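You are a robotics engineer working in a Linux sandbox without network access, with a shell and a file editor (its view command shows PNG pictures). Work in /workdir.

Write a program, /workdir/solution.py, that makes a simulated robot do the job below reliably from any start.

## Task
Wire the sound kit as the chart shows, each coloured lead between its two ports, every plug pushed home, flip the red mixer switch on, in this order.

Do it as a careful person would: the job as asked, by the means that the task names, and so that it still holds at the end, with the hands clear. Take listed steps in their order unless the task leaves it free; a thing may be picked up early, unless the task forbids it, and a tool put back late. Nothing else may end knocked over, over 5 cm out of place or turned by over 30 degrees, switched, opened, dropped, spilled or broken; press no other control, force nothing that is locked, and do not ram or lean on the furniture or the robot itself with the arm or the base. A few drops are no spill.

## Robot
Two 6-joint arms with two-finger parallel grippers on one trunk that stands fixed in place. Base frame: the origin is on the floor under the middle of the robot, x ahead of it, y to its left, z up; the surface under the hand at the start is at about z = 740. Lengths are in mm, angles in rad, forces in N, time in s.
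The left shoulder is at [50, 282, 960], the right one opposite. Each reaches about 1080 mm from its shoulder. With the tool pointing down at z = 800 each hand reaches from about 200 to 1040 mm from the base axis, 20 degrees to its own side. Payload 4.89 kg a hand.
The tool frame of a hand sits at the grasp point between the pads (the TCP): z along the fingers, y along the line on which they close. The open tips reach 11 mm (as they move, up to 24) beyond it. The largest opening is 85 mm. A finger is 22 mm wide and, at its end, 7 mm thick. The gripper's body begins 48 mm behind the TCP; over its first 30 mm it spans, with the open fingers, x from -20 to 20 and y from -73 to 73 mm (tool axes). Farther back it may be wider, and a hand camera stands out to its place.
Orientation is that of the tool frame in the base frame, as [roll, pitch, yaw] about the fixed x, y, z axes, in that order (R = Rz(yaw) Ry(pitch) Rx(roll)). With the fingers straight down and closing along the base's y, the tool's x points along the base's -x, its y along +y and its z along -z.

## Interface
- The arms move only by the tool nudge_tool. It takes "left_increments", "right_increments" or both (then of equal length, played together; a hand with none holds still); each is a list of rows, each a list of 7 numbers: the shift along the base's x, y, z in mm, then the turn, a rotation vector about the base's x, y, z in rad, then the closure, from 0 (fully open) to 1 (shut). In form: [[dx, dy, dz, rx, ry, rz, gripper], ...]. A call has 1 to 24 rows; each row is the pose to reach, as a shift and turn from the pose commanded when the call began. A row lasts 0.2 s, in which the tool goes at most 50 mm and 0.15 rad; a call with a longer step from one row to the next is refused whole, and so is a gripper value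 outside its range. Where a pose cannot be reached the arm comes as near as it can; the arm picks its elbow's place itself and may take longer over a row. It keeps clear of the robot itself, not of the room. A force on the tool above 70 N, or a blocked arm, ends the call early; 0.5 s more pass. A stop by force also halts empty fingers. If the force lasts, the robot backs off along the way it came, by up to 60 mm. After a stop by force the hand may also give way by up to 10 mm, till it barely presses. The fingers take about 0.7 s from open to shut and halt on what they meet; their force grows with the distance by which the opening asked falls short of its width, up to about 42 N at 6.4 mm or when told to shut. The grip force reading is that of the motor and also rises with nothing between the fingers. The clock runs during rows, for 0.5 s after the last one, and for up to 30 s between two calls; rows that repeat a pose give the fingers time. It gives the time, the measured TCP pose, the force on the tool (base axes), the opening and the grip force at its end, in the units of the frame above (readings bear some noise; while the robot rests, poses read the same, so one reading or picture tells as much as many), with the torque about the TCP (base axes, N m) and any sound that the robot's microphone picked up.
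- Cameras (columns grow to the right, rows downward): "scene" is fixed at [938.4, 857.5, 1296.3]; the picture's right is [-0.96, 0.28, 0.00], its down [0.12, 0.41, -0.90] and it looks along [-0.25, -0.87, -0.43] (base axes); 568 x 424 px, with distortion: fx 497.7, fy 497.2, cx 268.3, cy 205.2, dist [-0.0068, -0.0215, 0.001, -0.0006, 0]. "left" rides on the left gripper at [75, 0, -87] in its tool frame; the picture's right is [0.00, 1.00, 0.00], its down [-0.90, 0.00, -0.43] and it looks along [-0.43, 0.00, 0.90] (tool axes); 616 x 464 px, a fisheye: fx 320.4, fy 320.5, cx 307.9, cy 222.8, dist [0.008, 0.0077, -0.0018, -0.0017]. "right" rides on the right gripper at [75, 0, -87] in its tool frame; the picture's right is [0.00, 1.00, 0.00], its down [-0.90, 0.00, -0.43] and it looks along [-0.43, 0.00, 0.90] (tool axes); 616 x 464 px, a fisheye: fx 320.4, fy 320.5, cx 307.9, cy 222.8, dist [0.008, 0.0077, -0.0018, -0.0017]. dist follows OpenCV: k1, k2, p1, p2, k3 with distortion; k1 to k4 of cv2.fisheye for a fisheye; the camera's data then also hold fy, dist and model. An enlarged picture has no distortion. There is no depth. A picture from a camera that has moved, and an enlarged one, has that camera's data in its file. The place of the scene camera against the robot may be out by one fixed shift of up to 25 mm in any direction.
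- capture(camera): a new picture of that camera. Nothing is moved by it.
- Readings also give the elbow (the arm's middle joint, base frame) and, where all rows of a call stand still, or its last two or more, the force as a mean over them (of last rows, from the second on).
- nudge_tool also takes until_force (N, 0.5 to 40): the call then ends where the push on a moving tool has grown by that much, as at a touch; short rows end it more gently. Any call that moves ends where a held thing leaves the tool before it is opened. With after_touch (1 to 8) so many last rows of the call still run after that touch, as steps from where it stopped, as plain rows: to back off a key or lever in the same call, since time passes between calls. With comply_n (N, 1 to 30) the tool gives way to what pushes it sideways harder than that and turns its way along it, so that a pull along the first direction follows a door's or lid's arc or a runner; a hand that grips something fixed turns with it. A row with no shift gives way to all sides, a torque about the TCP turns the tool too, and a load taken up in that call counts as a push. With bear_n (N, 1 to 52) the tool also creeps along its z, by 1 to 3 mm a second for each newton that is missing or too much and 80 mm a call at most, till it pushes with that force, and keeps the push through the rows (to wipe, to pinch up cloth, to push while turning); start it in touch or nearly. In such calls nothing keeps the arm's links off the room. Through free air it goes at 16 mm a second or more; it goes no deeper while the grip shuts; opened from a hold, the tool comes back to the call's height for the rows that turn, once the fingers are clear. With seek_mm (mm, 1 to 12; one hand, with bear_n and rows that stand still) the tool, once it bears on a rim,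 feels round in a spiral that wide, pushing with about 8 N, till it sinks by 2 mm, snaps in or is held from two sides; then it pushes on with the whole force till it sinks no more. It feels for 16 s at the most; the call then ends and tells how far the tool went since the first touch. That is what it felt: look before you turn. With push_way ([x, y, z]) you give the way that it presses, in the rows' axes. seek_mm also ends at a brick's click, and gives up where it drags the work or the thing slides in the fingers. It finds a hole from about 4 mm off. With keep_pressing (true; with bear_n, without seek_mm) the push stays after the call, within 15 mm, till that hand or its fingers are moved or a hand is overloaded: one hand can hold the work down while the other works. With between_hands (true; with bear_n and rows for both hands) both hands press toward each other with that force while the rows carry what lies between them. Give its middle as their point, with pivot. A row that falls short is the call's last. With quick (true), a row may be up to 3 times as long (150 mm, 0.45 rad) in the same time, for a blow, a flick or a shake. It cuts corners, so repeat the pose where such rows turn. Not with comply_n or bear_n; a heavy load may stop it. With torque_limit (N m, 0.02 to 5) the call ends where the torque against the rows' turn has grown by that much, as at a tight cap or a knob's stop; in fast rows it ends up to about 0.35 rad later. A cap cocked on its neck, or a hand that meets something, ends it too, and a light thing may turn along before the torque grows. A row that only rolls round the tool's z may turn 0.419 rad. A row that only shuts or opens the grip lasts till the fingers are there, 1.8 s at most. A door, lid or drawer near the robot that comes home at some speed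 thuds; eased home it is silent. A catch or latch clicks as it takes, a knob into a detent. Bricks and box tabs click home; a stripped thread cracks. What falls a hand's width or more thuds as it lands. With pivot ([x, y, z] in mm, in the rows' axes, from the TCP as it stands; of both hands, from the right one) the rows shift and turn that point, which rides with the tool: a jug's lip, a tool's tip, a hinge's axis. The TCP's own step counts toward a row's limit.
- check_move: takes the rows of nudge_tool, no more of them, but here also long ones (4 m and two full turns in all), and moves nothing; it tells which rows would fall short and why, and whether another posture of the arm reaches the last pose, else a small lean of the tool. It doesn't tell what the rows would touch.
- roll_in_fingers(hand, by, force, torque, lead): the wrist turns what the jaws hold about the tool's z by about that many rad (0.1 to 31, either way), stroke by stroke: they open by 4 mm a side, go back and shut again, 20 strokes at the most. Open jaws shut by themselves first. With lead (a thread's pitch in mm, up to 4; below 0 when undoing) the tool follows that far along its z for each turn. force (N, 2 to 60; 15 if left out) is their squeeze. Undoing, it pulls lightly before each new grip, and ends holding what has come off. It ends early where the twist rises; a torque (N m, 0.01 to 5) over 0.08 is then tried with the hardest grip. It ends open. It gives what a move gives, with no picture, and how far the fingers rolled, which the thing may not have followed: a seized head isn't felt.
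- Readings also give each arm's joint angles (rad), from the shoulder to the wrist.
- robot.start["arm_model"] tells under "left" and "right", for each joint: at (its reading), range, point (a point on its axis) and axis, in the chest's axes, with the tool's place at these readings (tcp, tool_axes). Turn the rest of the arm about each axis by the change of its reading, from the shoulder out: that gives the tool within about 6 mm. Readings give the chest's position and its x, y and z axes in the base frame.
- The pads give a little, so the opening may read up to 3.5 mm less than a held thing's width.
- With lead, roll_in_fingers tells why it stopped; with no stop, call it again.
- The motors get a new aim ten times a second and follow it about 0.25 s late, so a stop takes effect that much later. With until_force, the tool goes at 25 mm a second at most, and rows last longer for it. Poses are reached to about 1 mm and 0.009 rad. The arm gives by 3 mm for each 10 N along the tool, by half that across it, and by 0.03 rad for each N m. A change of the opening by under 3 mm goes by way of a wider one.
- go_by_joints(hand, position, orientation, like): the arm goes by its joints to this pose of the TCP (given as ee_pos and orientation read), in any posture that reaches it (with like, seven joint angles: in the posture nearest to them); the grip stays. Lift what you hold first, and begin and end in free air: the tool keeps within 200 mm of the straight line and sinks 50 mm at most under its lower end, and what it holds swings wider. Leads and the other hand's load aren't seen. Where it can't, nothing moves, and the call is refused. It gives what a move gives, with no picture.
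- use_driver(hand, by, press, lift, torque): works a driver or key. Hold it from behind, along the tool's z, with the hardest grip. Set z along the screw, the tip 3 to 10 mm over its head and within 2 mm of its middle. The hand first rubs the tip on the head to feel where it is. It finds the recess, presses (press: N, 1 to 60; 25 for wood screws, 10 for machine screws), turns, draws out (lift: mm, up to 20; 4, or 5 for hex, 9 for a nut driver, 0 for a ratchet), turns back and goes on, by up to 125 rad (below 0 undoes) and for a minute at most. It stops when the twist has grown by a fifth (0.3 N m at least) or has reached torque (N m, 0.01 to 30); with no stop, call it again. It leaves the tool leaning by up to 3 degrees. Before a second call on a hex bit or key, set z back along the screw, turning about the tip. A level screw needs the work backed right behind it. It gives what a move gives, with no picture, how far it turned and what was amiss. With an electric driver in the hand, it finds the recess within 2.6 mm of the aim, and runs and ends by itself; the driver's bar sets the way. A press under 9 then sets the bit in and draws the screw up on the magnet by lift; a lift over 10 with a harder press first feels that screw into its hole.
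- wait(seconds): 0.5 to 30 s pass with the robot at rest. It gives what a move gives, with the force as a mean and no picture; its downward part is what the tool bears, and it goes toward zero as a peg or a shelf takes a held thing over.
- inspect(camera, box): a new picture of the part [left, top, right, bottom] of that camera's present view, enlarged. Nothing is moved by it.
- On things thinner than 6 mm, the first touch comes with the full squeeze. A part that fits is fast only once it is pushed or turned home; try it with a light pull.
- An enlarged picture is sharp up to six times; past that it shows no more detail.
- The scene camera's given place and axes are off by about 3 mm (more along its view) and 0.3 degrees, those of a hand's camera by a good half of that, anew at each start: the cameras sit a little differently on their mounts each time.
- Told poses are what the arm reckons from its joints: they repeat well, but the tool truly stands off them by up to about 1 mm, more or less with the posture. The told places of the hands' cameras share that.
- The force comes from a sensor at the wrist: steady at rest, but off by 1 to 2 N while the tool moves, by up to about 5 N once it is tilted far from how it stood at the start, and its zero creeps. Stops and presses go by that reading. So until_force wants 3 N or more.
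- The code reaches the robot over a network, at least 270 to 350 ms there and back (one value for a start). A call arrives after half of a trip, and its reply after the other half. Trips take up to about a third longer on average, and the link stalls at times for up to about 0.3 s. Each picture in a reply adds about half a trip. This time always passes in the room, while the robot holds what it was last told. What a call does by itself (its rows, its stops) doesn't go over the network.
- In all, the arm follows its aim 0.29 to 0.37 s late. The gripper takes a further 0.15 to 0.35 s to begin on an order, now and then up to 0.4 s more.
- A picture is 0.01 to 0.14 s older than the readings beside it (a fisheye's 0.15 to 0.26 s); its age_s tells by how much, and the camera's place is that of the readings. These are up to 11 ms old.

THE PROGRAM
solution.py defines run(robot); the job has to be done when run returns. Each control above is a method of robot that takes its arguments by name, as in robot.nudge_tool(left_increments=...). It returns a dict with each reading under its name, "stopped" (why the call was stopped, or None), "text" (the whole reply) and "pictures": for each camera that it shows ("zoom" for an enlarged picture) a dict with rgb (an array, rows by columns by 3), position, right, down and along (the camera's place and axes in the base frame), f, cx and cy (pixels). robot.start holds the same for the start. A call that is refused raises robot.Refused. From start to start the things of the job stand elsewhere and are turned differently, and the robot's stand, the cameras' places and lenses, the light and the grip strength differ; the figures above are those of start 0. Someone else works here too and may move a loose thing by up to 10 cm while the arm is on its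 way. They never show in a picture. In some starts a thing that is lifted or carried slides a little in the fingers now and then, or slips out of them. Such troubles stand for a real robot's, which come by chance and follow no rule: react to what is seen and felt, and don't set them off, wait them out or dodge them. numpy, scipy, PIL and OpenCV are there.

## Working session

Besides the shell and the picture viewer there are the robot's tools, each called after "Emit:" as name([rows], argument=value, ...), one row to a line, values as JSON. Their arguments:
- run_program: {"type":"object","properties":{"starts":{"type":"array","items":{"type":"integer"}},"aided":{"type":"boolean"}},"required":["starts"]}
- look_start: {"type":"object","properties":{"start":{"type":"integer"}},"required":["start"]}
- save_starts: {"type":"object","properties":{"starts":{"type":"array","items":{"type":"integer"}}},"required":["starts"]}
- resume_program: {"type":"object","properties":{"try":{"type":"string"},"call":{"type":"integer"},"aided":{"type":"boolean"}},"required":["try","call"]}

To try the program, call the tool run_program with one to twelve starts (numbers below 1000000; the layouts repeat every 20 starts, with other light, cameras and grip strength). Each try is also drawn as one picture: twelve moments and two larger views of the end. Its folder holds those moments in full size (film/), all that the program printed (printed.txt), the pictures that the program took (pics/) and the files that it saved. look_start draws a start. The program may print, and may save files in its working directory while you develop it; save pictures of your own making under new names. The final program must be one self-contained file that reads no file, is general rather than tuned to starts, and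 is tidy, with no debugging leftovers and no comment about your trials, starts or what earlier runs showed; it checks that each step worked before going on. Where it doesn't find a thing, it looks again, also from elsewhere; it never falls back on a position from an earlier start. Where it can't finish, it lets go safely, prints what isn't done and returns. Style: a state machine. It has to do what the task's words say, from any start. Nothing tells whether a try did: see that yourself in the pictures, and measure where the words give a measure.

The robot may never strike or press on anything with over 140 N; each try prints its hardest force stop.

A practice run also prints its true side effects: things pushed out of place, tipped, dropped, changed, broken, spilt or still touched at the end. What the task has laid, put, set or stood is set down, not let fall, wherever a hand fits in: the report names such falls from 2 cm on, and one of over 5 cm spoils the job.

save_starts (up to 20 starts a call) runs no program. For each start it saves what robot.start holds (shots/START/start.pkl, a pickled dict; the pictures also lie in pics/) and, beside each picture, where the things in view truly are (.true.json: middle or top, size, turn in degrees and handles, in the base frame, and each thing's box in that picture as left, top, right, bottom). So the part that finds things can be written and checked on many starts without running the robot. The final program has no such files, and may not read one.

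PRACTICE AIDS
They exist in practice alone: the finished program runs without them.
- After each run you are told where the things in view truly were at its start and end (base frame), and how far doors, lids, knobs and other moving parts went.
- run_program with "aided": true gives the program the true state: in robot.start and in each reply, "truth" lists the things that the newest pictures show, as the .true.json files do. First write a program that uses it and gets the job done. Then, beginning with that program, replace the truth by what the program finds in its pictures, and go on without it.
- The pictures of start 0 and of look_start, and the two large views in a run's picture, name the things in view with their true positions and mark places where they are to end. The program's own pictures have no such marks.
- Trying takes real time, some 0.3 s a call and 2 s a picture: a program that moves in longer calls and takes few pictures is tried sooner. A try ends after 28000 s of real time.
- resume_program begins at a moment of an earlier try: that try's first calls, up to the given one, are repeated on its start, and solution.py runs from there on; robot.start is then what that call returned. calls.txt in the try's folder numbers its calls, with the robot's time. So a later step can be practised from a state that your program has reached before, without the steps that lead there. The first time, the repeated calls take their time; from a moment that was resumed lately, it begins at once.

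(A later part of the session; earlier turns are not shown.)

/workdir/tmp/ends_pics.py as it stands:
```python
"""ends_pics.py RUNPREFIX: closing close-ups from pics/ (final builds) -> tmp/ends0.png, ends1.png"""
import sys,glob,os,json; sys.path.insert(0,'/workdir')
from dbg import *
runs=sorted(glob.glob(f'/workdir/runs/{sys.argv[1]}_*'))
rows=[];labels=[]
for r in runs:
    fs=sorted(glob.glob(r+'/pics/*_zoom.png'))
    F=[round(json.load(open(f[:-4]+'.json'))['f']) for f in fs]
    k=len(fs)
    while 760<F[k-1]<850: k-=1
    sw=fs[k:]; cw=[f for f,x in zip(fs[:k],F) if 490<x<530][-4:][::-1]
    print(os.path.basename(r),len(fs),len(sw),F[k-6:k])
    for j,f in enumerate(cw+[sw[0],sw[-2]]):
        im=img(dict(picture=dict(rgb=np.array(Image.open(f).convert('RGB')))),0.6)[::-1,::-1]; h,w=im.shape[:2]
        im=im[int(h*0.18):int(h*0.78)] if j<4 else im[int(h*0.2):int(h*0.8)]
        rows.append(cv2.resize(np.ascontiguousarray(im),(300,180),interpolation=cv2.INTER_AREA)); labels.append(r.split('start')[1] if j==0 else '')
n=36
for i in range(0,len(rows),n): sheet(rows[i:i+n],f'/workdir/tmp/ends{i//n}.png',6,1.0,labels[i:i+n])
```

Emit:
run_program(starts=[840950,137271,901012,934573,968134,120695,184256,259817,376378,493939])

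```text
start 840950: the program ran to its end; ended at 755 s after 338 calls; force stops 0; side effects: none; picture: runs/042_start840950/film.png
truly, at the start (base frame, mm): red lead middle [682.0, 291.0, 752.0]; red plug middle [782.0, 231.0, 756.0], turned -134.0 degrees; red plug middle [746.0, 193.0, 756.0], turned -134.0 degrees; yellow lead middle [837.0, 452.0, 752.0]; yellow plug middle [937.0, 392.0, 756.0], turned -134.0 degrees; yellow plug middle [901.0, 355.0, 756.0], turned -134.0 degrees; blue lead middle [526.0, 130.0, 752.0]; blue plug middle [620.0, 75.0, 755.0], turned -134.0 degrees; blue plug middle [584.0, 38.0, 755.0], turned -134.0 degrees; white lead middle [760.0, 371.0, 752.0]; white plug middle [859.0, 311.0, 756.0], turned -134.0 degrees; white plug middle [823.0, 274.0, 756.0], turned -134.0 degrees; green lead middle [449.0, 49.0, 752.0]; green plug middle [548.0, -11.0, 756.0], turned -134.0 degrees; green plug middle [512.0, -48.0, 756.0], turned -134.0 degrees; orange lead middle [604.0, 210.0, 752.0]
truly, at the end (base frame, mm): red lead middle [856.0, 373.0, 767.0]; red plug middle [977.0, 338.0, 781.0], turned -134.0 degrees; red plug middle [894.0, 252.0, 781.0], turned -134.0 degrees; yellow lead middle [825.0, 340.0, 765.0]; yellow plug middle [943.0, 302.0, 781.0], turned -134.0 degrees; yellow plug middle [865.0, 221.0, 781.0], turned -134.0 degrees; blue lead middle [699.0, 205.0, 767.0]; blue plug middle [826.0, 192.0, 781.0], turned -134.0 degrees; blue plug middle [717.0, 80.0, 781.0], turned -134.0 degrees; white lead middle [669.0, 173.0, 764.0]; white plug middle [798.0, 152.0, 781.0], turned -134.0 degrees; white plug middle [691.0, 41.0, 781.0], turned -134.0 degrees; green lead middle [631.0,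 133.0, 768.0]; green plug middle [769.0, 122.0, 781.0], turned -134.0 degrees; green plug middle [659.0, 8.0, 781.0], turned -134.0 degrees; orange lead middle [516.0, 21.0, 765.0]
All plugs are home and the mixer is on.

start 137271: the program ran to its end; ended at 755 s after 334 calls; force stops 0; side effects: none; picture: runs/042_start137271/film.png
truly, at the start (base frame, mm): red lead middle [700.0, 139.0, 752.0]; red plug middle [794.0, 70.0, 756.0], turned -139.0 degrees; red plug middle [755.0, 36.0, 756.0], turned -139.0 degrees; yellow lead middle [870.0, 285.0, 752.0]; yellow plug middle [964.0, 216.0, 756.0], turned -139.0 degrees; yellow plug middle [924.0, 182.0, 756.0], turned -139.0 degrees; blue lead middle [530.0, -7.0, 752.0]; blue plug middle [619.0, -70.0, 755.0], turned -139.0 degrees; blue plug middle [579.0, -104.0, 755.0], turned -139.0 degrees; white lead middle [785.0, 212.0, 752.0]; white plug middle [879.0, 143.0, 756.0], turned -139.0 degrees; white plug middle [839.0, 109.0, 756.0], turned -139.0 degrees; green lead middle [446.0, -80.0, 752.0]; green plug middle [539.0, -149.0, 756.0], turned -139.0 degrees; green plug middle [500.0, -183.0, 756.0], turned -139.0 degrees; orange lead middle [615.0, 66.0, 752.0]
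truly, at the end (base frame, mm): red lead middle [882.0, 205.0, 766.0]; red plug middle [1000.0, 159.0, 781.0], turned -139.0 degrees; red plug middle [909.0, 80.0, 781.0], turned -139.0 degrees; yellow lead middle [848.0, 175.0, 765.0]; yellow plug middle [962.0, 126.0, 781.0], turned -139.0 degrees; yellow plug middle [877.0, 53.0, 781.0], turned -139.0 degrees; blue lead middle [710.0, 53.0, 766.0]; blue plug middle [835.0, 28.0, 781.0], turned -139.0 degrees; blue plug middle [717.0, -74.0, 781.0], turned -140.0 degrees; white lead middle [677.0, 23.0, 765.0]; white plug middle [804.0, -10.0, 781.0], turned -139.0 degrees; white plug middle [687.0, -110.0, 781.0], turned -139.0 degrees; green lead middle [636.0, -13.0, 769.0]; green plug middle [772.0, -37.0, 781.0], turned -139.0 degrees; green plug middle [652.0, -140.0, 781.0], turned -140.0 degrees; orange lead middle [513.0, -112.0, 765.0]
All plugs are home and the mixer is on.

start 901012: the program ran to its end; ended at 743 s after 337 calls; force stops 0; side effects: none; picture: runs/042_start901012/film.png
truly, at the start (base frame, mm): red lead middle [694.0, 110.0, 752.0]; red plug middle [794.0, 50.0, 756.0], turned -134.0 degrees; red plug middle [759.0, 13.0, 756.0], turned -134.0 degrees; yellow lead middle [849.0, 272.0, 752.0]; yellow plug middle [949.0, 212.0, 756.0], turned -134.0 degrees; yellow plug middle [914.0, 175.0, 756.0], turned -134.0 degrees; blue lead middle [539.0, -51.0, 752.0]; blue plug middle [634.0, -106.0, 755.0], turned -134.0 degrees; blue plug middle [598.0, -144.0, 755.0], turned -134.0 degrees; white lead middle [772.0, 191.0, 752.0]; white plug middle [872.0, 131.0, 756.0], turned -134.0 degrees; white plug middle [836.0, 94.0, 756.0], turned -134.0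 degrees; green lead middle [462.0, -133.0, 752.0]; green plug middle [562.0, -192.0, 756.0], turned -134.0 degrees; green plug middle [526.0, -230.0, 756.0], turned -134.0 degrees; orange lead middle [617.0, 29.0, 752.0]
truly, at the end (base frame, mm): red lead middle [869.0, 193.0, 766.0]; red plug middle [990.0, 159.0, 781.0], turned -134.0 degrees; red plug middle [907.0, 72.0, 781.0], turned -134.0 degrees; yellow lead middle [838.0, 160.0, 765.0]; yellow plug middle [956.0, 123.0, 781.0], turned -134.0 degrees; yellow plug middle [878.0, 42.0, 781.0], turned -134.0 degrees; blue lead middle [713.0, 25.0, 766.0]; blue plug middle [839.0, 13.0, 781.0], turned -133.0 degrees; blue plug middle [732.0, -100.0, 781.0], turned -134.0 degrees; white lead middle [683.0, -7.0, 764.0]; white plug middle [812.0, -28.0, 781.0], turned -134.0 degrees; white plug middle [705.0, -139.0, 781.0], turned -134.0 degrees; green lead middle [645.0, -48.0, 767.0]; green plug middle [783.0, -58.0, 781.0], turned -134.0 degrees; green plug middle [674.0, -172.0, 781.0], turned -134.0 degrees; orange lead middle [532.0, -158.0, 765.0]
All plugs are home and the mixer is on.

start 934573: the program ran to its end; ended at 776 s after 336 calls; force stops 0; side effects: none; picture: runs/042_start934573/film.png
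truly, at the start (base frame, mm): red lead middle [651.0, 207.0, 752.0]; red plug middle [749.0, 144.0, 756.0], turned -136.0 degrees; red plug middle [712.0, 107.0, 756.0], turned -136.0 degrees; yellow lead middle [812.0, 363.0, 752.0]; yellow plug middle [910.0, 300.0, 756.0], turned -136.0 degrees; yellow plug middle [872.0, 264.0, 756.0], turned -136.0 degrees; blue lead middle [491.0, 51.0, 752.0]; blue plug middle [583.0, -7.0, 755.0], turned -136.0 degrees; blue plug middle [546.0, -43.0, 755.0], turned -136.0 degrees; white lead middle [732.0, 285.0, 752.0]; white plug middle [829.0, 222.0, 756.0], turned -136.0 degrees; white plug middle [792.0, 186.0, 756.0], turned -136.0 degrees; green lead middle [411.0, -28.0, 752.0]; green plug middle [509.0, -91.0, 756.0], turned -136.0 degrees; green plug middle [472.0, -127.0, 756.0], turned -136.0 degrees; orange lead middle [571.0, 129.0, 752.0]
truly, at the end (base frame, mm): red lead middle [829.0, 283.0, 767.0]; red plug middle [949.0, 245.0, 781.0], turned -136.0 degrees; red plug middle [863.0, 161.0, 781.0], turned -136.0 degrees; yellow lead middle [797.0, 252.0, 765.0]; yellow plug middle [913.0, 210.0, 781.0], turned -136.0 degrees; yellow plug middle [833.0, 132.0, 781.0], turned -136.0 degrees; blue lead middle [667.0, 121.0, 766.0]; blue plug middle [793.0, 104.0, 781.0], turned -136.0 degrees; blue plug middle [681.0, -5.0, 781.0], turned -136.0 degrees; white lead middle [636.0, 90.0, 764.0]; white plug middle [764.0, 65.0, 781.0], turned -136.0 degrees; white plug middle [654.0, -43.0, 781.0], turned -136.0 degrees; green lead middle [596.0, 51.0, 768.0]; green plug middle [734.0, 35.0, 781.0], turned -136.0 degrees; green plug middle [621.0, -75.0, 781.0], turned -136.0 degrees; orange lead middle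 [479.0, -57.0, 764.0]
All plugs are home and the mixer is on.

start 968134: the program ran to its end; ended at 722 s after 327 calls; force stops 0; side effects: none; picture: runs/042_start968134/film.png
truly, at the start (base frame, mm): red lead middle [701.0, 258.0, 752.0]; red plug middle [802.0, 200.0, 756.0], turned -132.0 degrees; red plug middle [767.0, 162.0, 756.0], turned -132.0 degrees; yellow lead middle [852.0, 423.0, 752.0]; yellow plug middle [953.0, 366.0, 756.0], turned -132.0 degrees; yellow plug middle [918.0, 327.0, 756.0], turned -132.0 degrees; blue lead middle [549.0, 93.0, 752.0]; blue plug middle [645.0, 40.0, 755.0], turned -132.0 degrees; blue plug middle [610.0, 2.0, 755.0], turned -132.0 degrees; white lead middle [776.0, 340.0, 752.0]; white plug middle [877.0, 283.0, 756.0], turned -132.0 degrees; white plug middle [842.0, 245.0, 756.0], turned -132.0 degrees; green lead middle [474.0, 9.0, 752.0]; green plug middle [575.0, -48.0, 756.0], turned -132.0 degrees; green plug middle [540.0, -86.0, 756.0], turned -132.0 degrees; orange lead middle [625.0, 175.0, 752.0]
truly, at the end (base frame, mm): red lead middle [872.0, 344.0, 767.0]; red plug middle [994.0, 313.0, 781.0], turned -132.0 degrees; red plug middle [914.0, 224.0, 781.0], turned -132.0 degrees; yellow lead middle [842.0, 311.0, 765.0]; yellow plug middle [961.0, 276.0, 781.0], turned -132.0 degrees; yellow plug middle [885.0, 193.0, 781.0], turned -133.0 degrees; blue lead middle [720.0, 173.0, 767.0]; blue plug middle [847.0, 163.0, 781.0], turned -132.0 degrees; blue plug middle [742.0, 48.0, 781.0], turned -132.0 degrees; white lead middle [691.0, 140.0, 764.0]; white plug middle [820.0, 122.0, 781.0], turned -132.0 degrees; white plug middle [717.0, 8.0, 781.0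], turned -133.0 degrees; green lead middle [653.0, 97.0, 768.0]; green plug middle [792.0, 91.0, 781.0], turned -132.0 degrees; green plug middle [686.0, -26.0, 781.0], turned -132.0 degrees; orange lead middle [544.0, -15.0, 764.0]
All plugs are home and the mixer is on.

start 120695: the program ran to its end; ended at 777 s after 340 calls; force stops 0; side effects: none; picture: runs/042_start120695/film.png
truly, at the start (base frame, mm): red lead middle [648.0, 212.0, 752.0]; red plug middle [747.0, 151.0, 756.0], turned -135.0 degrees; red plug middle [711.0, 114.0, 756.0], turned -135.0 degrees; yellow lead middle [805.0, 371.0, 752.0]; yellow plug middle [904.0, 310.0, 756.0], turned -135.0 degrees; yellow plug middle [868.0, 273.0, 756.0], turned -135.0 degrees; blue lead middle [490.0, 53.0, 752.0]; blue plug middle [584.0, -3.0, 755.0], turned -135.0 degrees; blue plug middle [547.0, -40.0, 755.0], turned -135.0 degrees; white lead middle [727.0, 292.0, 752.0]; white plug middle [826.0, 230.0, 756.0], turned -135.0 degrees; white plug middle [789.0, 193.0, 756.0], turned -135.0 degrees; green lead middle [412.0, -27.0, 752.0]; green plug middle [511.0, -88.0, 756.0], turned -135.0 degrees; green plug middle [474.0, -125.0, 756.0], turned -135.0 degrees; orange lead middle [569.0, 132.0, 752.0]
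truly, at the end (base frame, mm): red lead middle [823.0, 292.0, 766.0]; red plug middle [944.0, 256.0, 781.0], turned -134.0 degrees; red plug middle [860.0, 170.0, 781.0], turned -135.0 degrees; yellow lead middle [792.0, 260.0, 765.0]; yellow plug middle [909.0, 220.0, 781.0], turned -135.0 degrees; yellow plug middle [830.0, 140.0, 781.0], turned -135.0 degrees; blue lead middle [665.0, 126.0, 766.0]; blue plug middle [791.0, 111.0, 781.0], turned -134.0 degrees; blue plug middle [681.0, 1.0, 781.0], turned -135.0 degrees; white lead middle [634.0, 94.0, 764.0]; white plug middle [763.0, 72.0, 781.0], turned -135.0 degrees; white plug middle [655.0, -38.0, 781.0], turned -135.0 degrees; green lead middle [595.0, 54.0, 768.0]; green plug middle [733.0, 42.0, 781.0], turned -135.0 degrees; green plug middle [622.0, -70.0, 781.0], turned -135.0 degrees; orange lead middle [481.0, -54.0, 765.0]
All plugs are home and the mixer is on.

start 184256: the program ran to its end; ended at 736 s after 327 calls; force stops 0; side effects: none; picture: runs/042_start184256/film.png
truly, at the start (base frame, mm): red lead middle [701.0, 217.0, 752.0]; red plug middle [798.0, 152.0, 756.0], turned -136.0 degrees; red plug middle [760.0, 116.0, 756.0], turned -136.0 degrees; yellow lead middle [863.0, 371.0, 752.0]; yellow plug middle [960.0, 306.0, 756.0], turned -136.0 degrees; yellow plug middle [922.0, 271.0, 756.0], turned -136.0 degrees; blue lead middle [538.0, 62.0, 752.0]; blue plug middle [630.0, 3.0, 755.0], turned -136.0 degrees; blue plug middle [592.0, -33.0, 755.0], turned -136.0 degrees; white lead middle [782.0, 293.0, 752.0]; white plug middle [879.0, 229.0, 756.0], turned -136.0 degrees; white plug middle [841.0, 193.0, 756.0], turned -136.0 degrees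; green lead middle [458.0, -16.0, 752.0]; green plug middle [554.0, -80.0, 756.0], turned -136.0 degrees; green plug middle [517.0, -116.0, 756.0], turned -136.0 degrees; orange lead middle [620.0, 139.0, 752.0]
truly, at the end (base frame, mm): red lead middle [878.0, 291.0, 767.0]; red plug middle [998.0, 251.0, 781.0], turned -136.0 degrees; red plug middle [911.0, 168.0, 781.0], turned -136.0 degrees; yellow lead middle [846.0, 260.0, 765.0]; yellow plug middle [962.0, 216.0, 781.0], turned -136.0 degrees; yellow plug middle [881.0, 139.0, 781.0], turned -136.0 degrees; blue lead middle [715.0, 130.0, 767.0]; blue plug middle [840.0, 112.0, 781.0], turned -136.0 degrees; blue plug middle [727.0, 4.0, 781.0], turned -137.0 degrees; white lead middle [683.0, 99.0, 764.0]; white plug middle [811.0, 73.0, 781.0], turned -136.0 degrees; white plug middle [700.0, -33.0, 781.0], turned -137.0 degrees; green lead middle [643.0, 60.0, 768.0]; green plug middle [781.0, 44.0, 781.0], turned -136.0 degrees; green plug middle [666.0, -65.0, 781.0], turned -136.0 degrees; orange lead middle [525.0, -45.0, 765.0]
All plugs are home and the mixer is on.

start 259817: the program ran to its end; ended at 774 s after 339 calls; force stops 0; side effects: none; picture: runs/042_start259817/film.png
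truly, at the start (base frame, mm): red lead middle [687.0, 146.0, 752.0]; red plug middle [785.0, 82.0, 756.0], turned -136.0 degrees; red plug middle [747.0, 45.0, 756.0], turned -136.0 degrees; yellow lead middle [848.0, 301.0, 752.0]; yellow plug middle [946.0, 237.0, 756.0], turned -136.0 degrees; yellow plug middle [909.0, 201.0, 756.0], turned -136.0 degrees; blue lead middle [526.0, -10.0, 752.0]; blue plug middle [618.0, -68.0, 755.0], turned -136.0 degrees; blue plug middle [581.0, -104.0, 755.0], turned -136.0 degrees; white lead middle [768.0, 223.0, 752.0]; white plug middle [865.0, 159.0, 756.0], turned -136.0 degrees; white plug middle [828.0, 123.0, 756.0], turned -136.0 degrees; green lead middle [446.0, -88.0, 752.0]; green plug middle [543.0, -152.0, 756.0], turned -136.0 degrees; green plug middle [506.0, -188.0, 756.0], turned -136.0 degrees; orange lead middle [607.0, 67.0, 752.0]
truly, at the end (base frame, mm): red lead middle [865.0, 221.0, 766.0]; red plug middle [985.0, 182.0, 781.0], turned -136.0 degrees; red plug middle [899.0, 99.0, 781.0], turned -136.0 degrees; yellow lead middle [832.0, 190.0, 765.0]; yellow plug middle [949.0, 147.0, 781.0], turned -136.0 degrees; yellow plug middle [868.0, 69.0, 781.0], turned -136.0 degrees; blue lead middle [702.0, 60.0, 766.0]; blue plug middle [828.0, 42.0, 781.0], turned -136.0 degrees; blue plug middle [716.0, -67.0, 781.0], turned -136.0 degrees; white lead middle [671.0, 29.0, 764.0]; white plug middle [799.0, 3.0, 781.0], turned -136.0 degrees; white plug middle [689.0, -104.0, 781.0], turned -136.0 degrees; green lead middle [632.0, -10.0, 768.0]; green plug middle [769.0, -26.0, 781.0], turned -136.0 degrees; green plug middle [656.0, -136.0, 781.0], turned -136.0 degrees; orange lead middle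 [514.0, -117.0, 765.0]
All plugs are home and the mixer is on.

start 376378: the program ran to its end; ended at 751 s after 328 calls; force stops 0; side effects: none; picture: runs/042_start376378/film.png
truly, at the start (base frame, mm): red lead middle [696.0, 150.0, 752.0]; red plug middle [786.0, 75.0, 756.0], turned -142.0 degrees; red plug middle [745.0, 44.0, 756.0], turned -142.0 degrees; yellow lead middle [873.0, 286.0, 752.0]; yellow plug middle [963.0, 212.0, 756.0], turned -142.0 degrees; yellow plug middle [922.0, 180.0, 756.0], turned -142.0 degrees; blue lead middle [518.0, 13.0, 752.0]; blue plug middle [603.0, -55.0, 755.0], turned -142.0 degrees; blue plug middle [562.0, -87.0, 755.0], turned -142.0 degrees; white lead middle [785.0, 218.0, 752.0]; white plug middle [874.0, 143.0, 756.0], turned -142.0 degrees; white plug middle [833.0, 112.0, 756.0], turned -142.0 degrees; green lead middle [430.0, -56.0, 752.0]; green plug middle [519.0, -130.0, 756.0], turned -142.0 degrees; green plug middle [478.0, -161.0, 756.0], turned -142.0 degrees; orange lead middle [607.0, 81.0, 752.0]
truly, at the end (base frame, mm): red lead middle [881.0, 205.0, 767.0]; red plug middle [996.0, 153.0, 781.0], turned -142.0 degrees; red plug middle [900.0, 80.0, 781.0], turned -143.0 degrees; yellow lead middle [845.0, 177.0, 765.0]; yellow plug middle [956.0, 122.0, 781.0], turned -142.0 degrees; yellow plug middle [867.0, 54.0, 781.0], turned -143.0 degrees; blue lead middle [701.0, 63.0, 766.0]; blue plug middle [824.0, 31.0, 781.0], turned -142.0 degrees; blue plug middle [700.0, -64.0, 781.0], turned -143.0 degrees; white lead middle [666.0, 35.0, 764.0]; white plug middle [791.0, -5.0, 781.0], turned -142.0 degrees; white plug middle [669.0, -99.0, 781.0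], turned -143.0 degrees; green lead middle [623.0, 1.0, 768.0]; green plug middle [758.0, -30.0, 781.0], turned -142.0 degrees; green plug middle [632.0, -127.0, 781.0], turned -143.0 degrees; orange lead middle [494.0, -92.0, 765.0]
All plugs are home and the mixer is on.

start 493939: the program ran to its end; ended at 783 s after 348 calls; force stops 0; side effects: none; picture: runs/042_start493939/film.png
truly, at the start (base frame, mm): red lead middle [663.0, 250.0, 752.0]; red plug middle [763.0, 190.0, 756.0], turned -134.0 degrees; red plug middle [727.0, 152.0, 756.0], turned -134.0 degrees; yellow lead middle [818.0, 411.0, 752.0]; yellow plug middle [918.0, 352.0, 756.0], turned -134.0 degrees; yellow plug middle [882.0, 314.0, 756.0], turned -134.0 degrees; blue lead middle [508.0, 88.0, 752.0]; blue plug middle [603.0, 33.0, 755.0], turned -134.0 degrees; blue plug middle [567.0, -4.0, 755.0], turned -134.0 degrees; white lead middle [741.0, 330.0, 752.0]; white plug middle [841.0, 271.0, 756.0], turned -134.0 degrees; white plug middle [805.0, 233.0, 756.0], turned -134.0 degrees; green lead middle [431.0, 7.0, 752.0]; green plug middle [531.0, -53.0, 756.0], turned -134.0 degrees; green plug middle [495.0, -90.0, 756.0], turned -134.0 degrees; orange lead middle [586.0, 169.0, 752.0]
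truly, at the end (base frame, mm): red lead middle [837.0, 331.0, 766.0]; red plug middle [959.0, 298.0, 781.0], turned -134.0 degrees; red plug middle [876.0, 211.0, 781.0], turned -134.0 degrees; yellow lead middle [806.0, 298.0, 765.0]; yellow plug middle [925.0, 261.0, 781.0], turned -134.0 degrees; yellow plug middle [847.0, 180.0, 781.0], turned -134.0 degrees; blue lead middle [681.0, 164.0, 767.0]; blue plug middle [808.0, 151.0, 781.0], turned -133.0 degrees; blue plug middle [700.0, 38.0, 781.0], turned -134.0 degrees; white lead middle [651.0, 131.0, 764.0]; white plug middle [781.0, 111.0, 781.0], turned -134.0 degrees; white plug middle [674.0, 0.0, 781.0], turned -134.0 degrees; green lead middle [613.0, 90.0, 768.0]; green plug middle [752.0, 80.0, 781.0], turned -134.0 degrees; green plug middle [642.0, -34.0, 781.0], turned -134.0 degrees; orange lead middle [500.0, -21.0, 765.0]
All plugs are home and the mixer is on.
```

```bash
cd /workdir && python3 tmp/ends_pics.py 042 && cp tmp/ends0.png tmp/e42a.png && cp tmp/ends1.png tmp/e42b.png; md5sum solution.py; for d in runs/041_* runs/042_*; do echo $d pics $(ls $d/pics/*.png | wc -l) $(grep -c -i "seek" $d/calls.txt); done
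```

```text
042_start120695 76 4 [1040, 1364, 510, 510, 511, 511]
042_start137271 76 4 [1044, 1366, 510, 509, 509, 510]
042_start184256 76 4 [1040, 1365, 511, 512, 512, 512]
042_start259817 76 4 [1042, 1366, 510, 509, 510, 510]
042_start376378 77 4 [1038, 1364, 511, 511, 511, 511]
042_start493939 76 4 [1041, 1364, 511, 511, 512, 511]
042_start840950 76 4 [1038, 1365, 510, 510, 511, 511]
042_start901012 76 4 [1042, 1365, 509, 510, 510, 512]
042_start934573 76 4 [1042, 1365, 510, 510, 510, 510]
042_start968134 76 4 [1040, 1364, 511, 512, 513, 512]
88dfefc53c7dedb81e74ae8000e577cc  solution.py
runs/041_start193487 pics 94 0
runs/041_start274382 pics 94 0
runs/041_start362745 pics 94 0
runs/041_start445561 pics 94 0
runs/041_start526608 pics 94 0
runs/041_start615903 pics 94 0
runs/041_start698829 pics 94 0
runs/041_start781366 pics 94 0
runs/041_start830140 pics 94 0
runs/041_start957124 pics 94 0
runs/042_start120695 pics 94 0
runs/042_start137271 pics 94 0
runs/042_start184256 pics 94 0
runs/042_start259817 pics 94 0
runs/042_start376378 pics 95 0
runs/042_start493939 pics 94 0
runs/042_start840950 pics 94 0
runs/042_start901012 pics 94 0
runs/042_start934573 pics 94 0
runs/042_start968134 pics 94 0
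```

View /workdir/tmp/e41a.png

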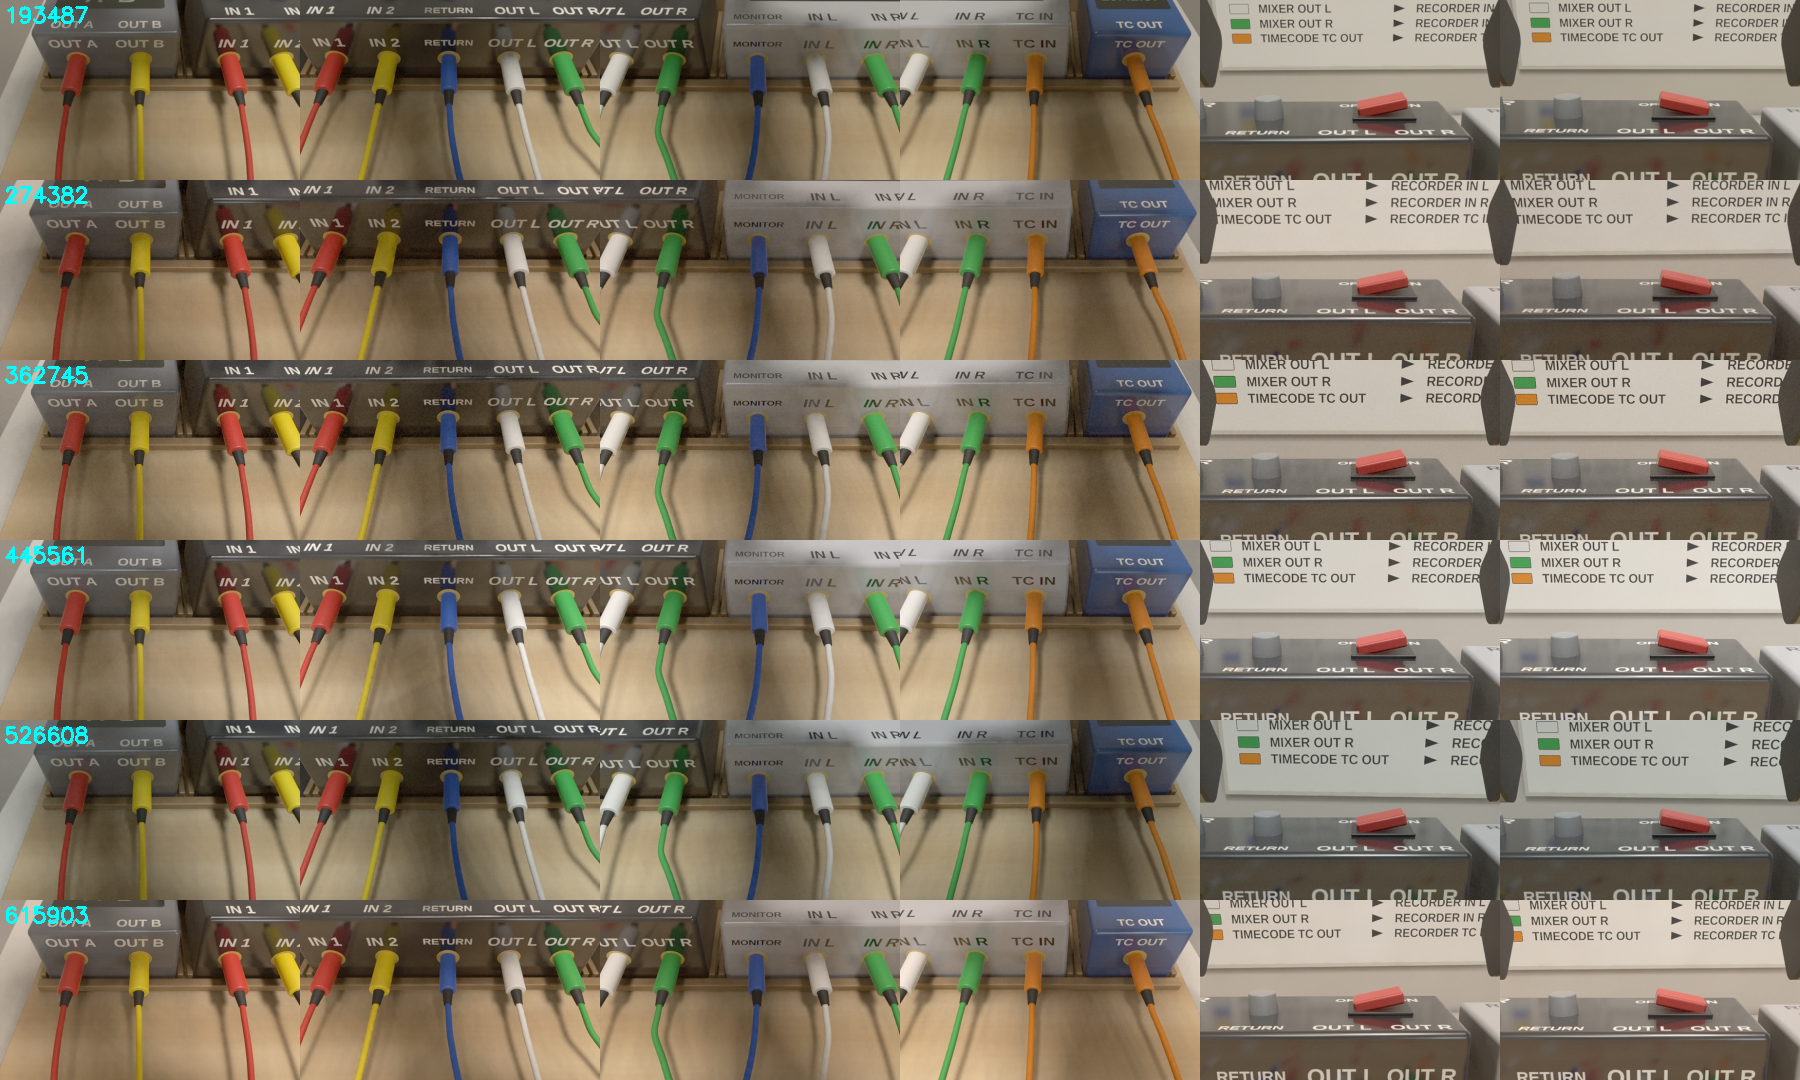

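View /workdir/tmp/e41b.png

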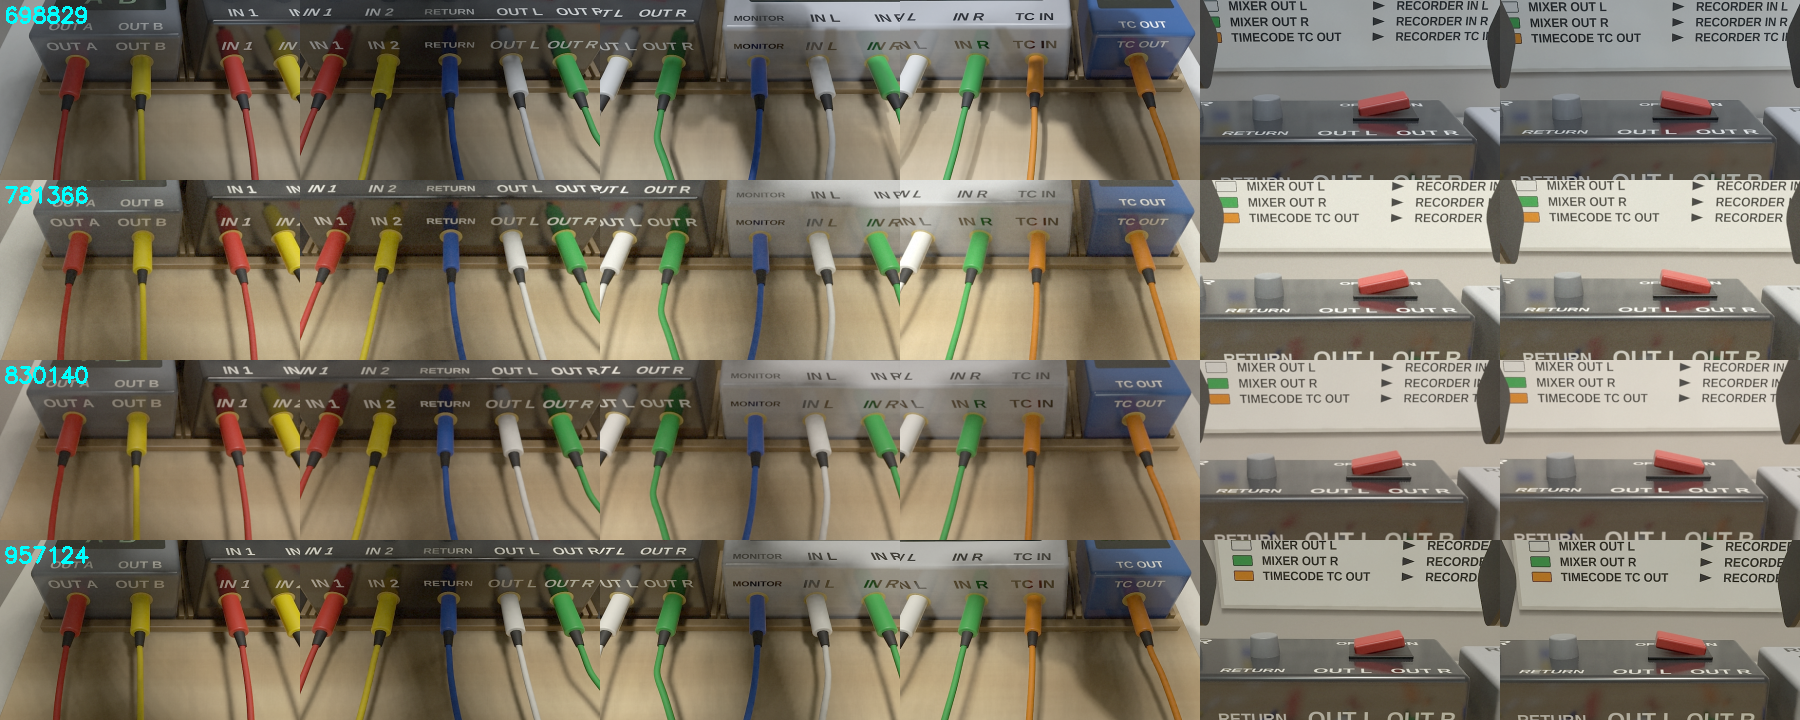

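View /workdir/tmp/e42a.png

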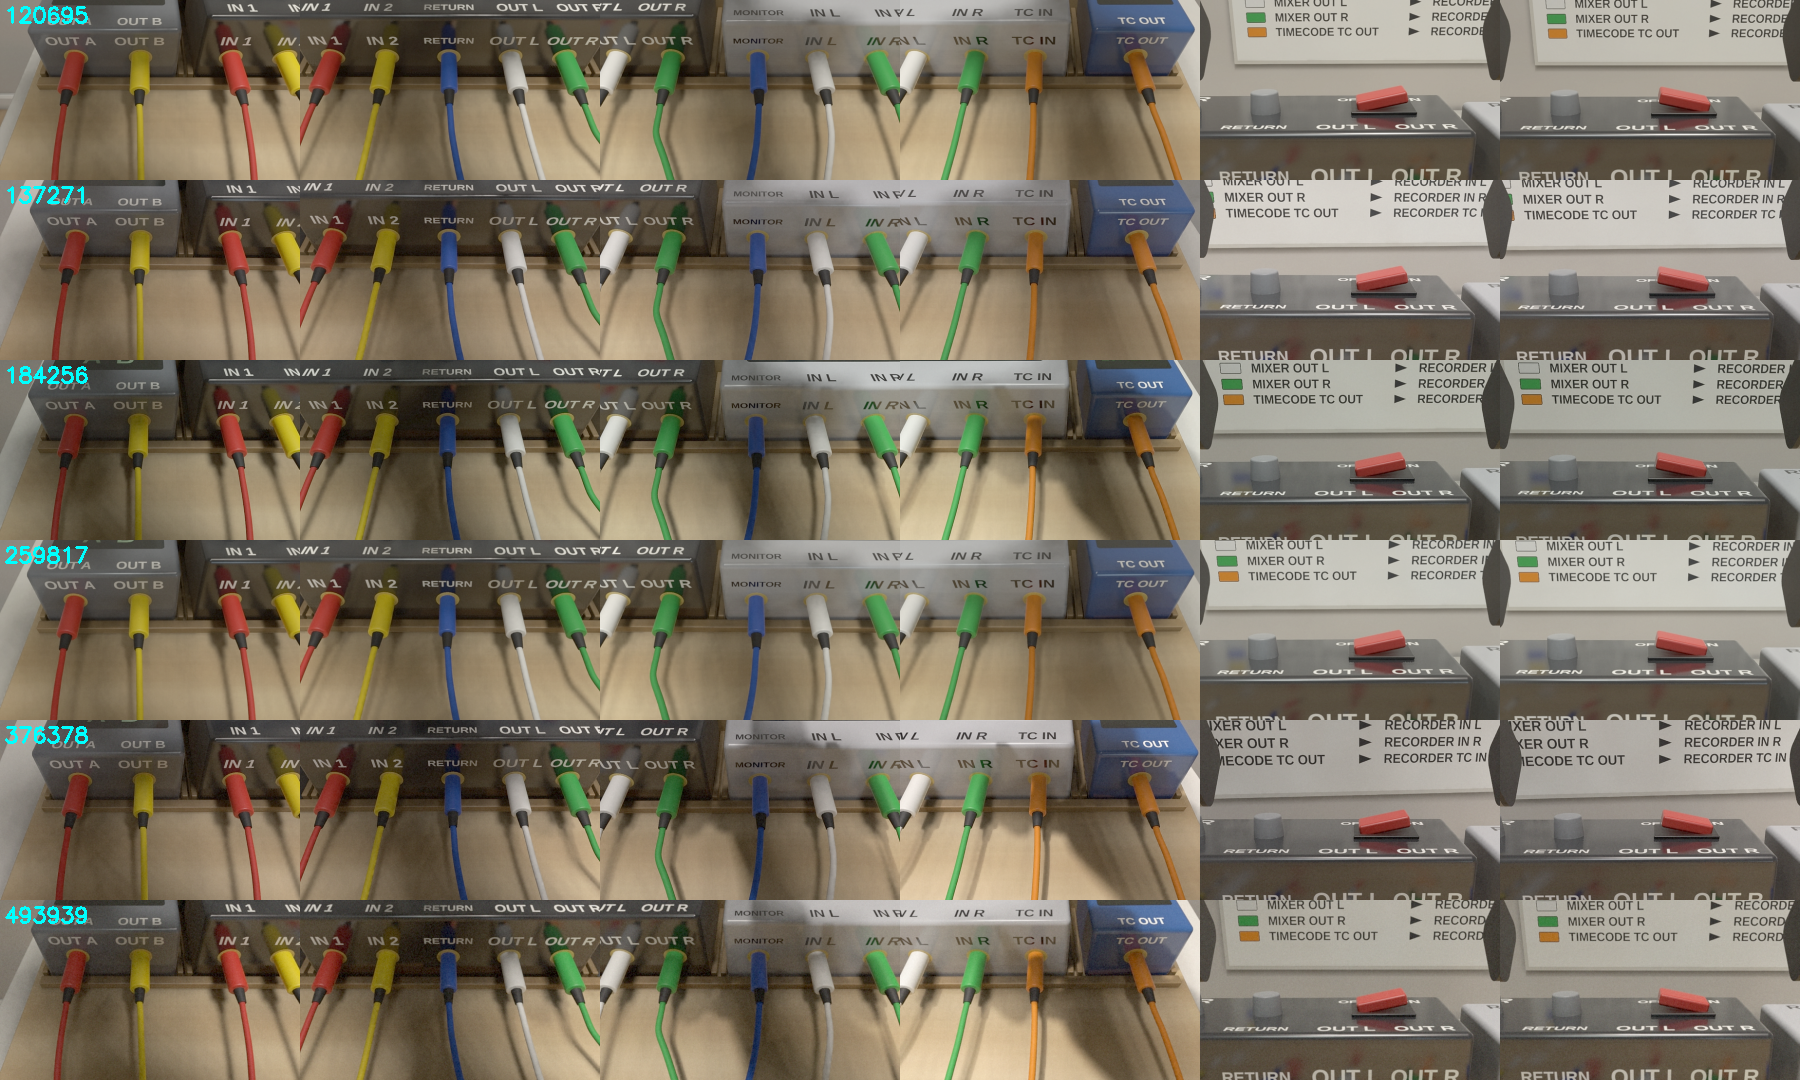

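View /workdir/tmp/e42b.png

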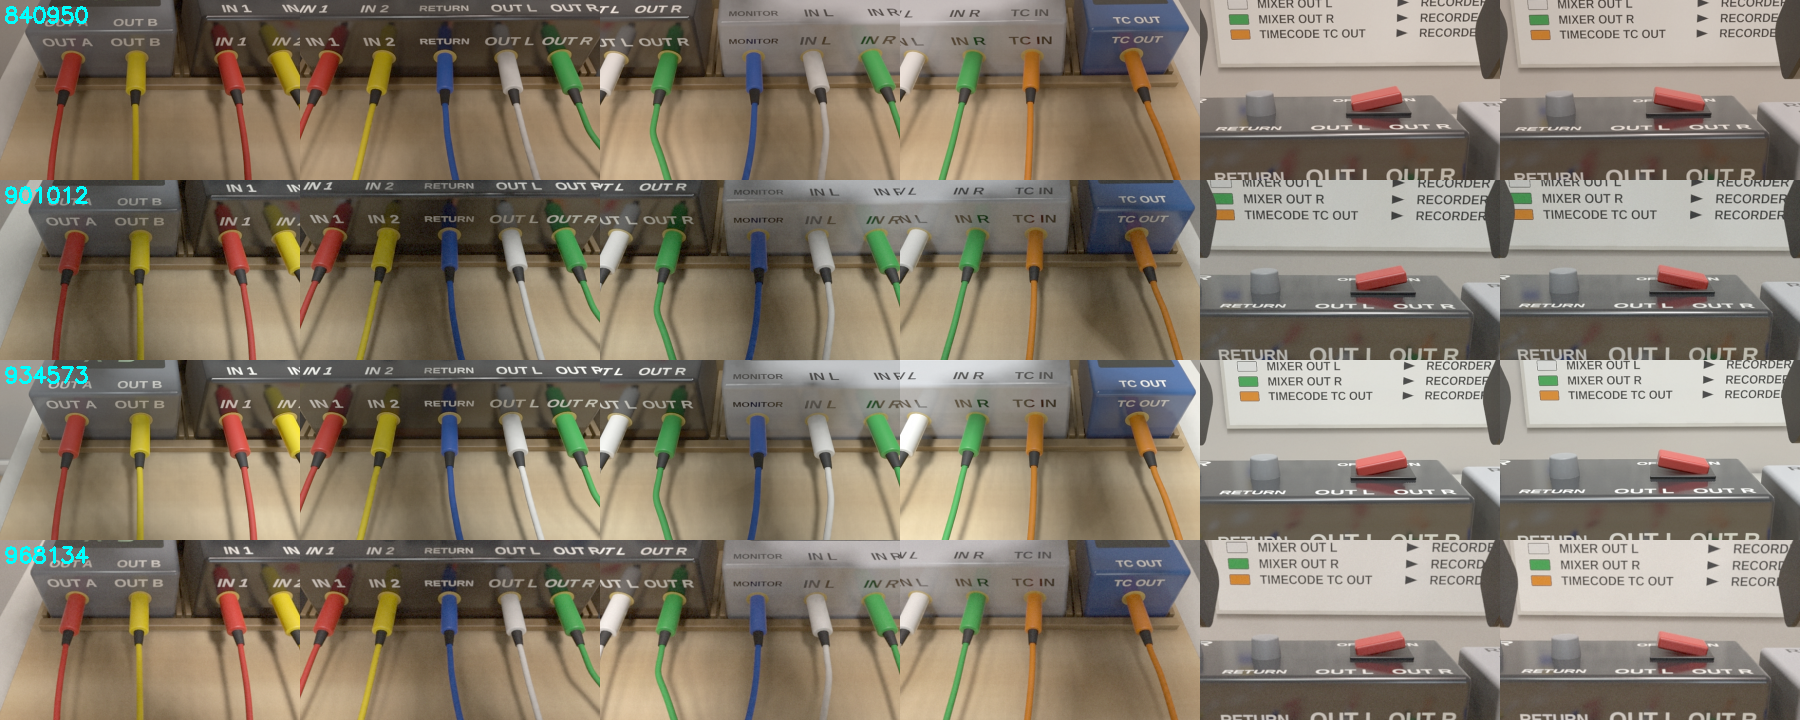

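View /workdir/runs/042_start493939/film.png

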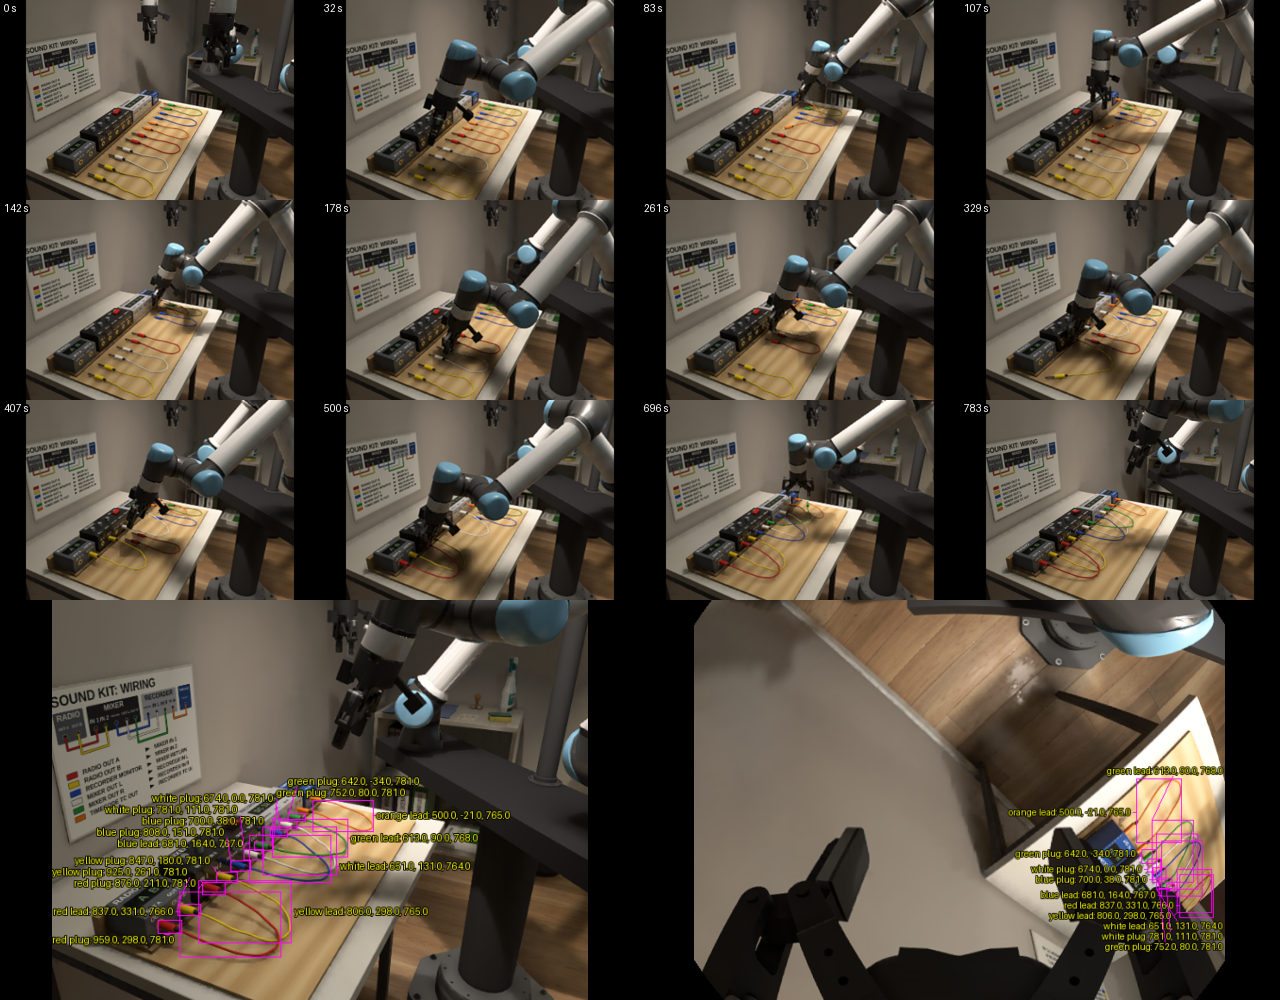

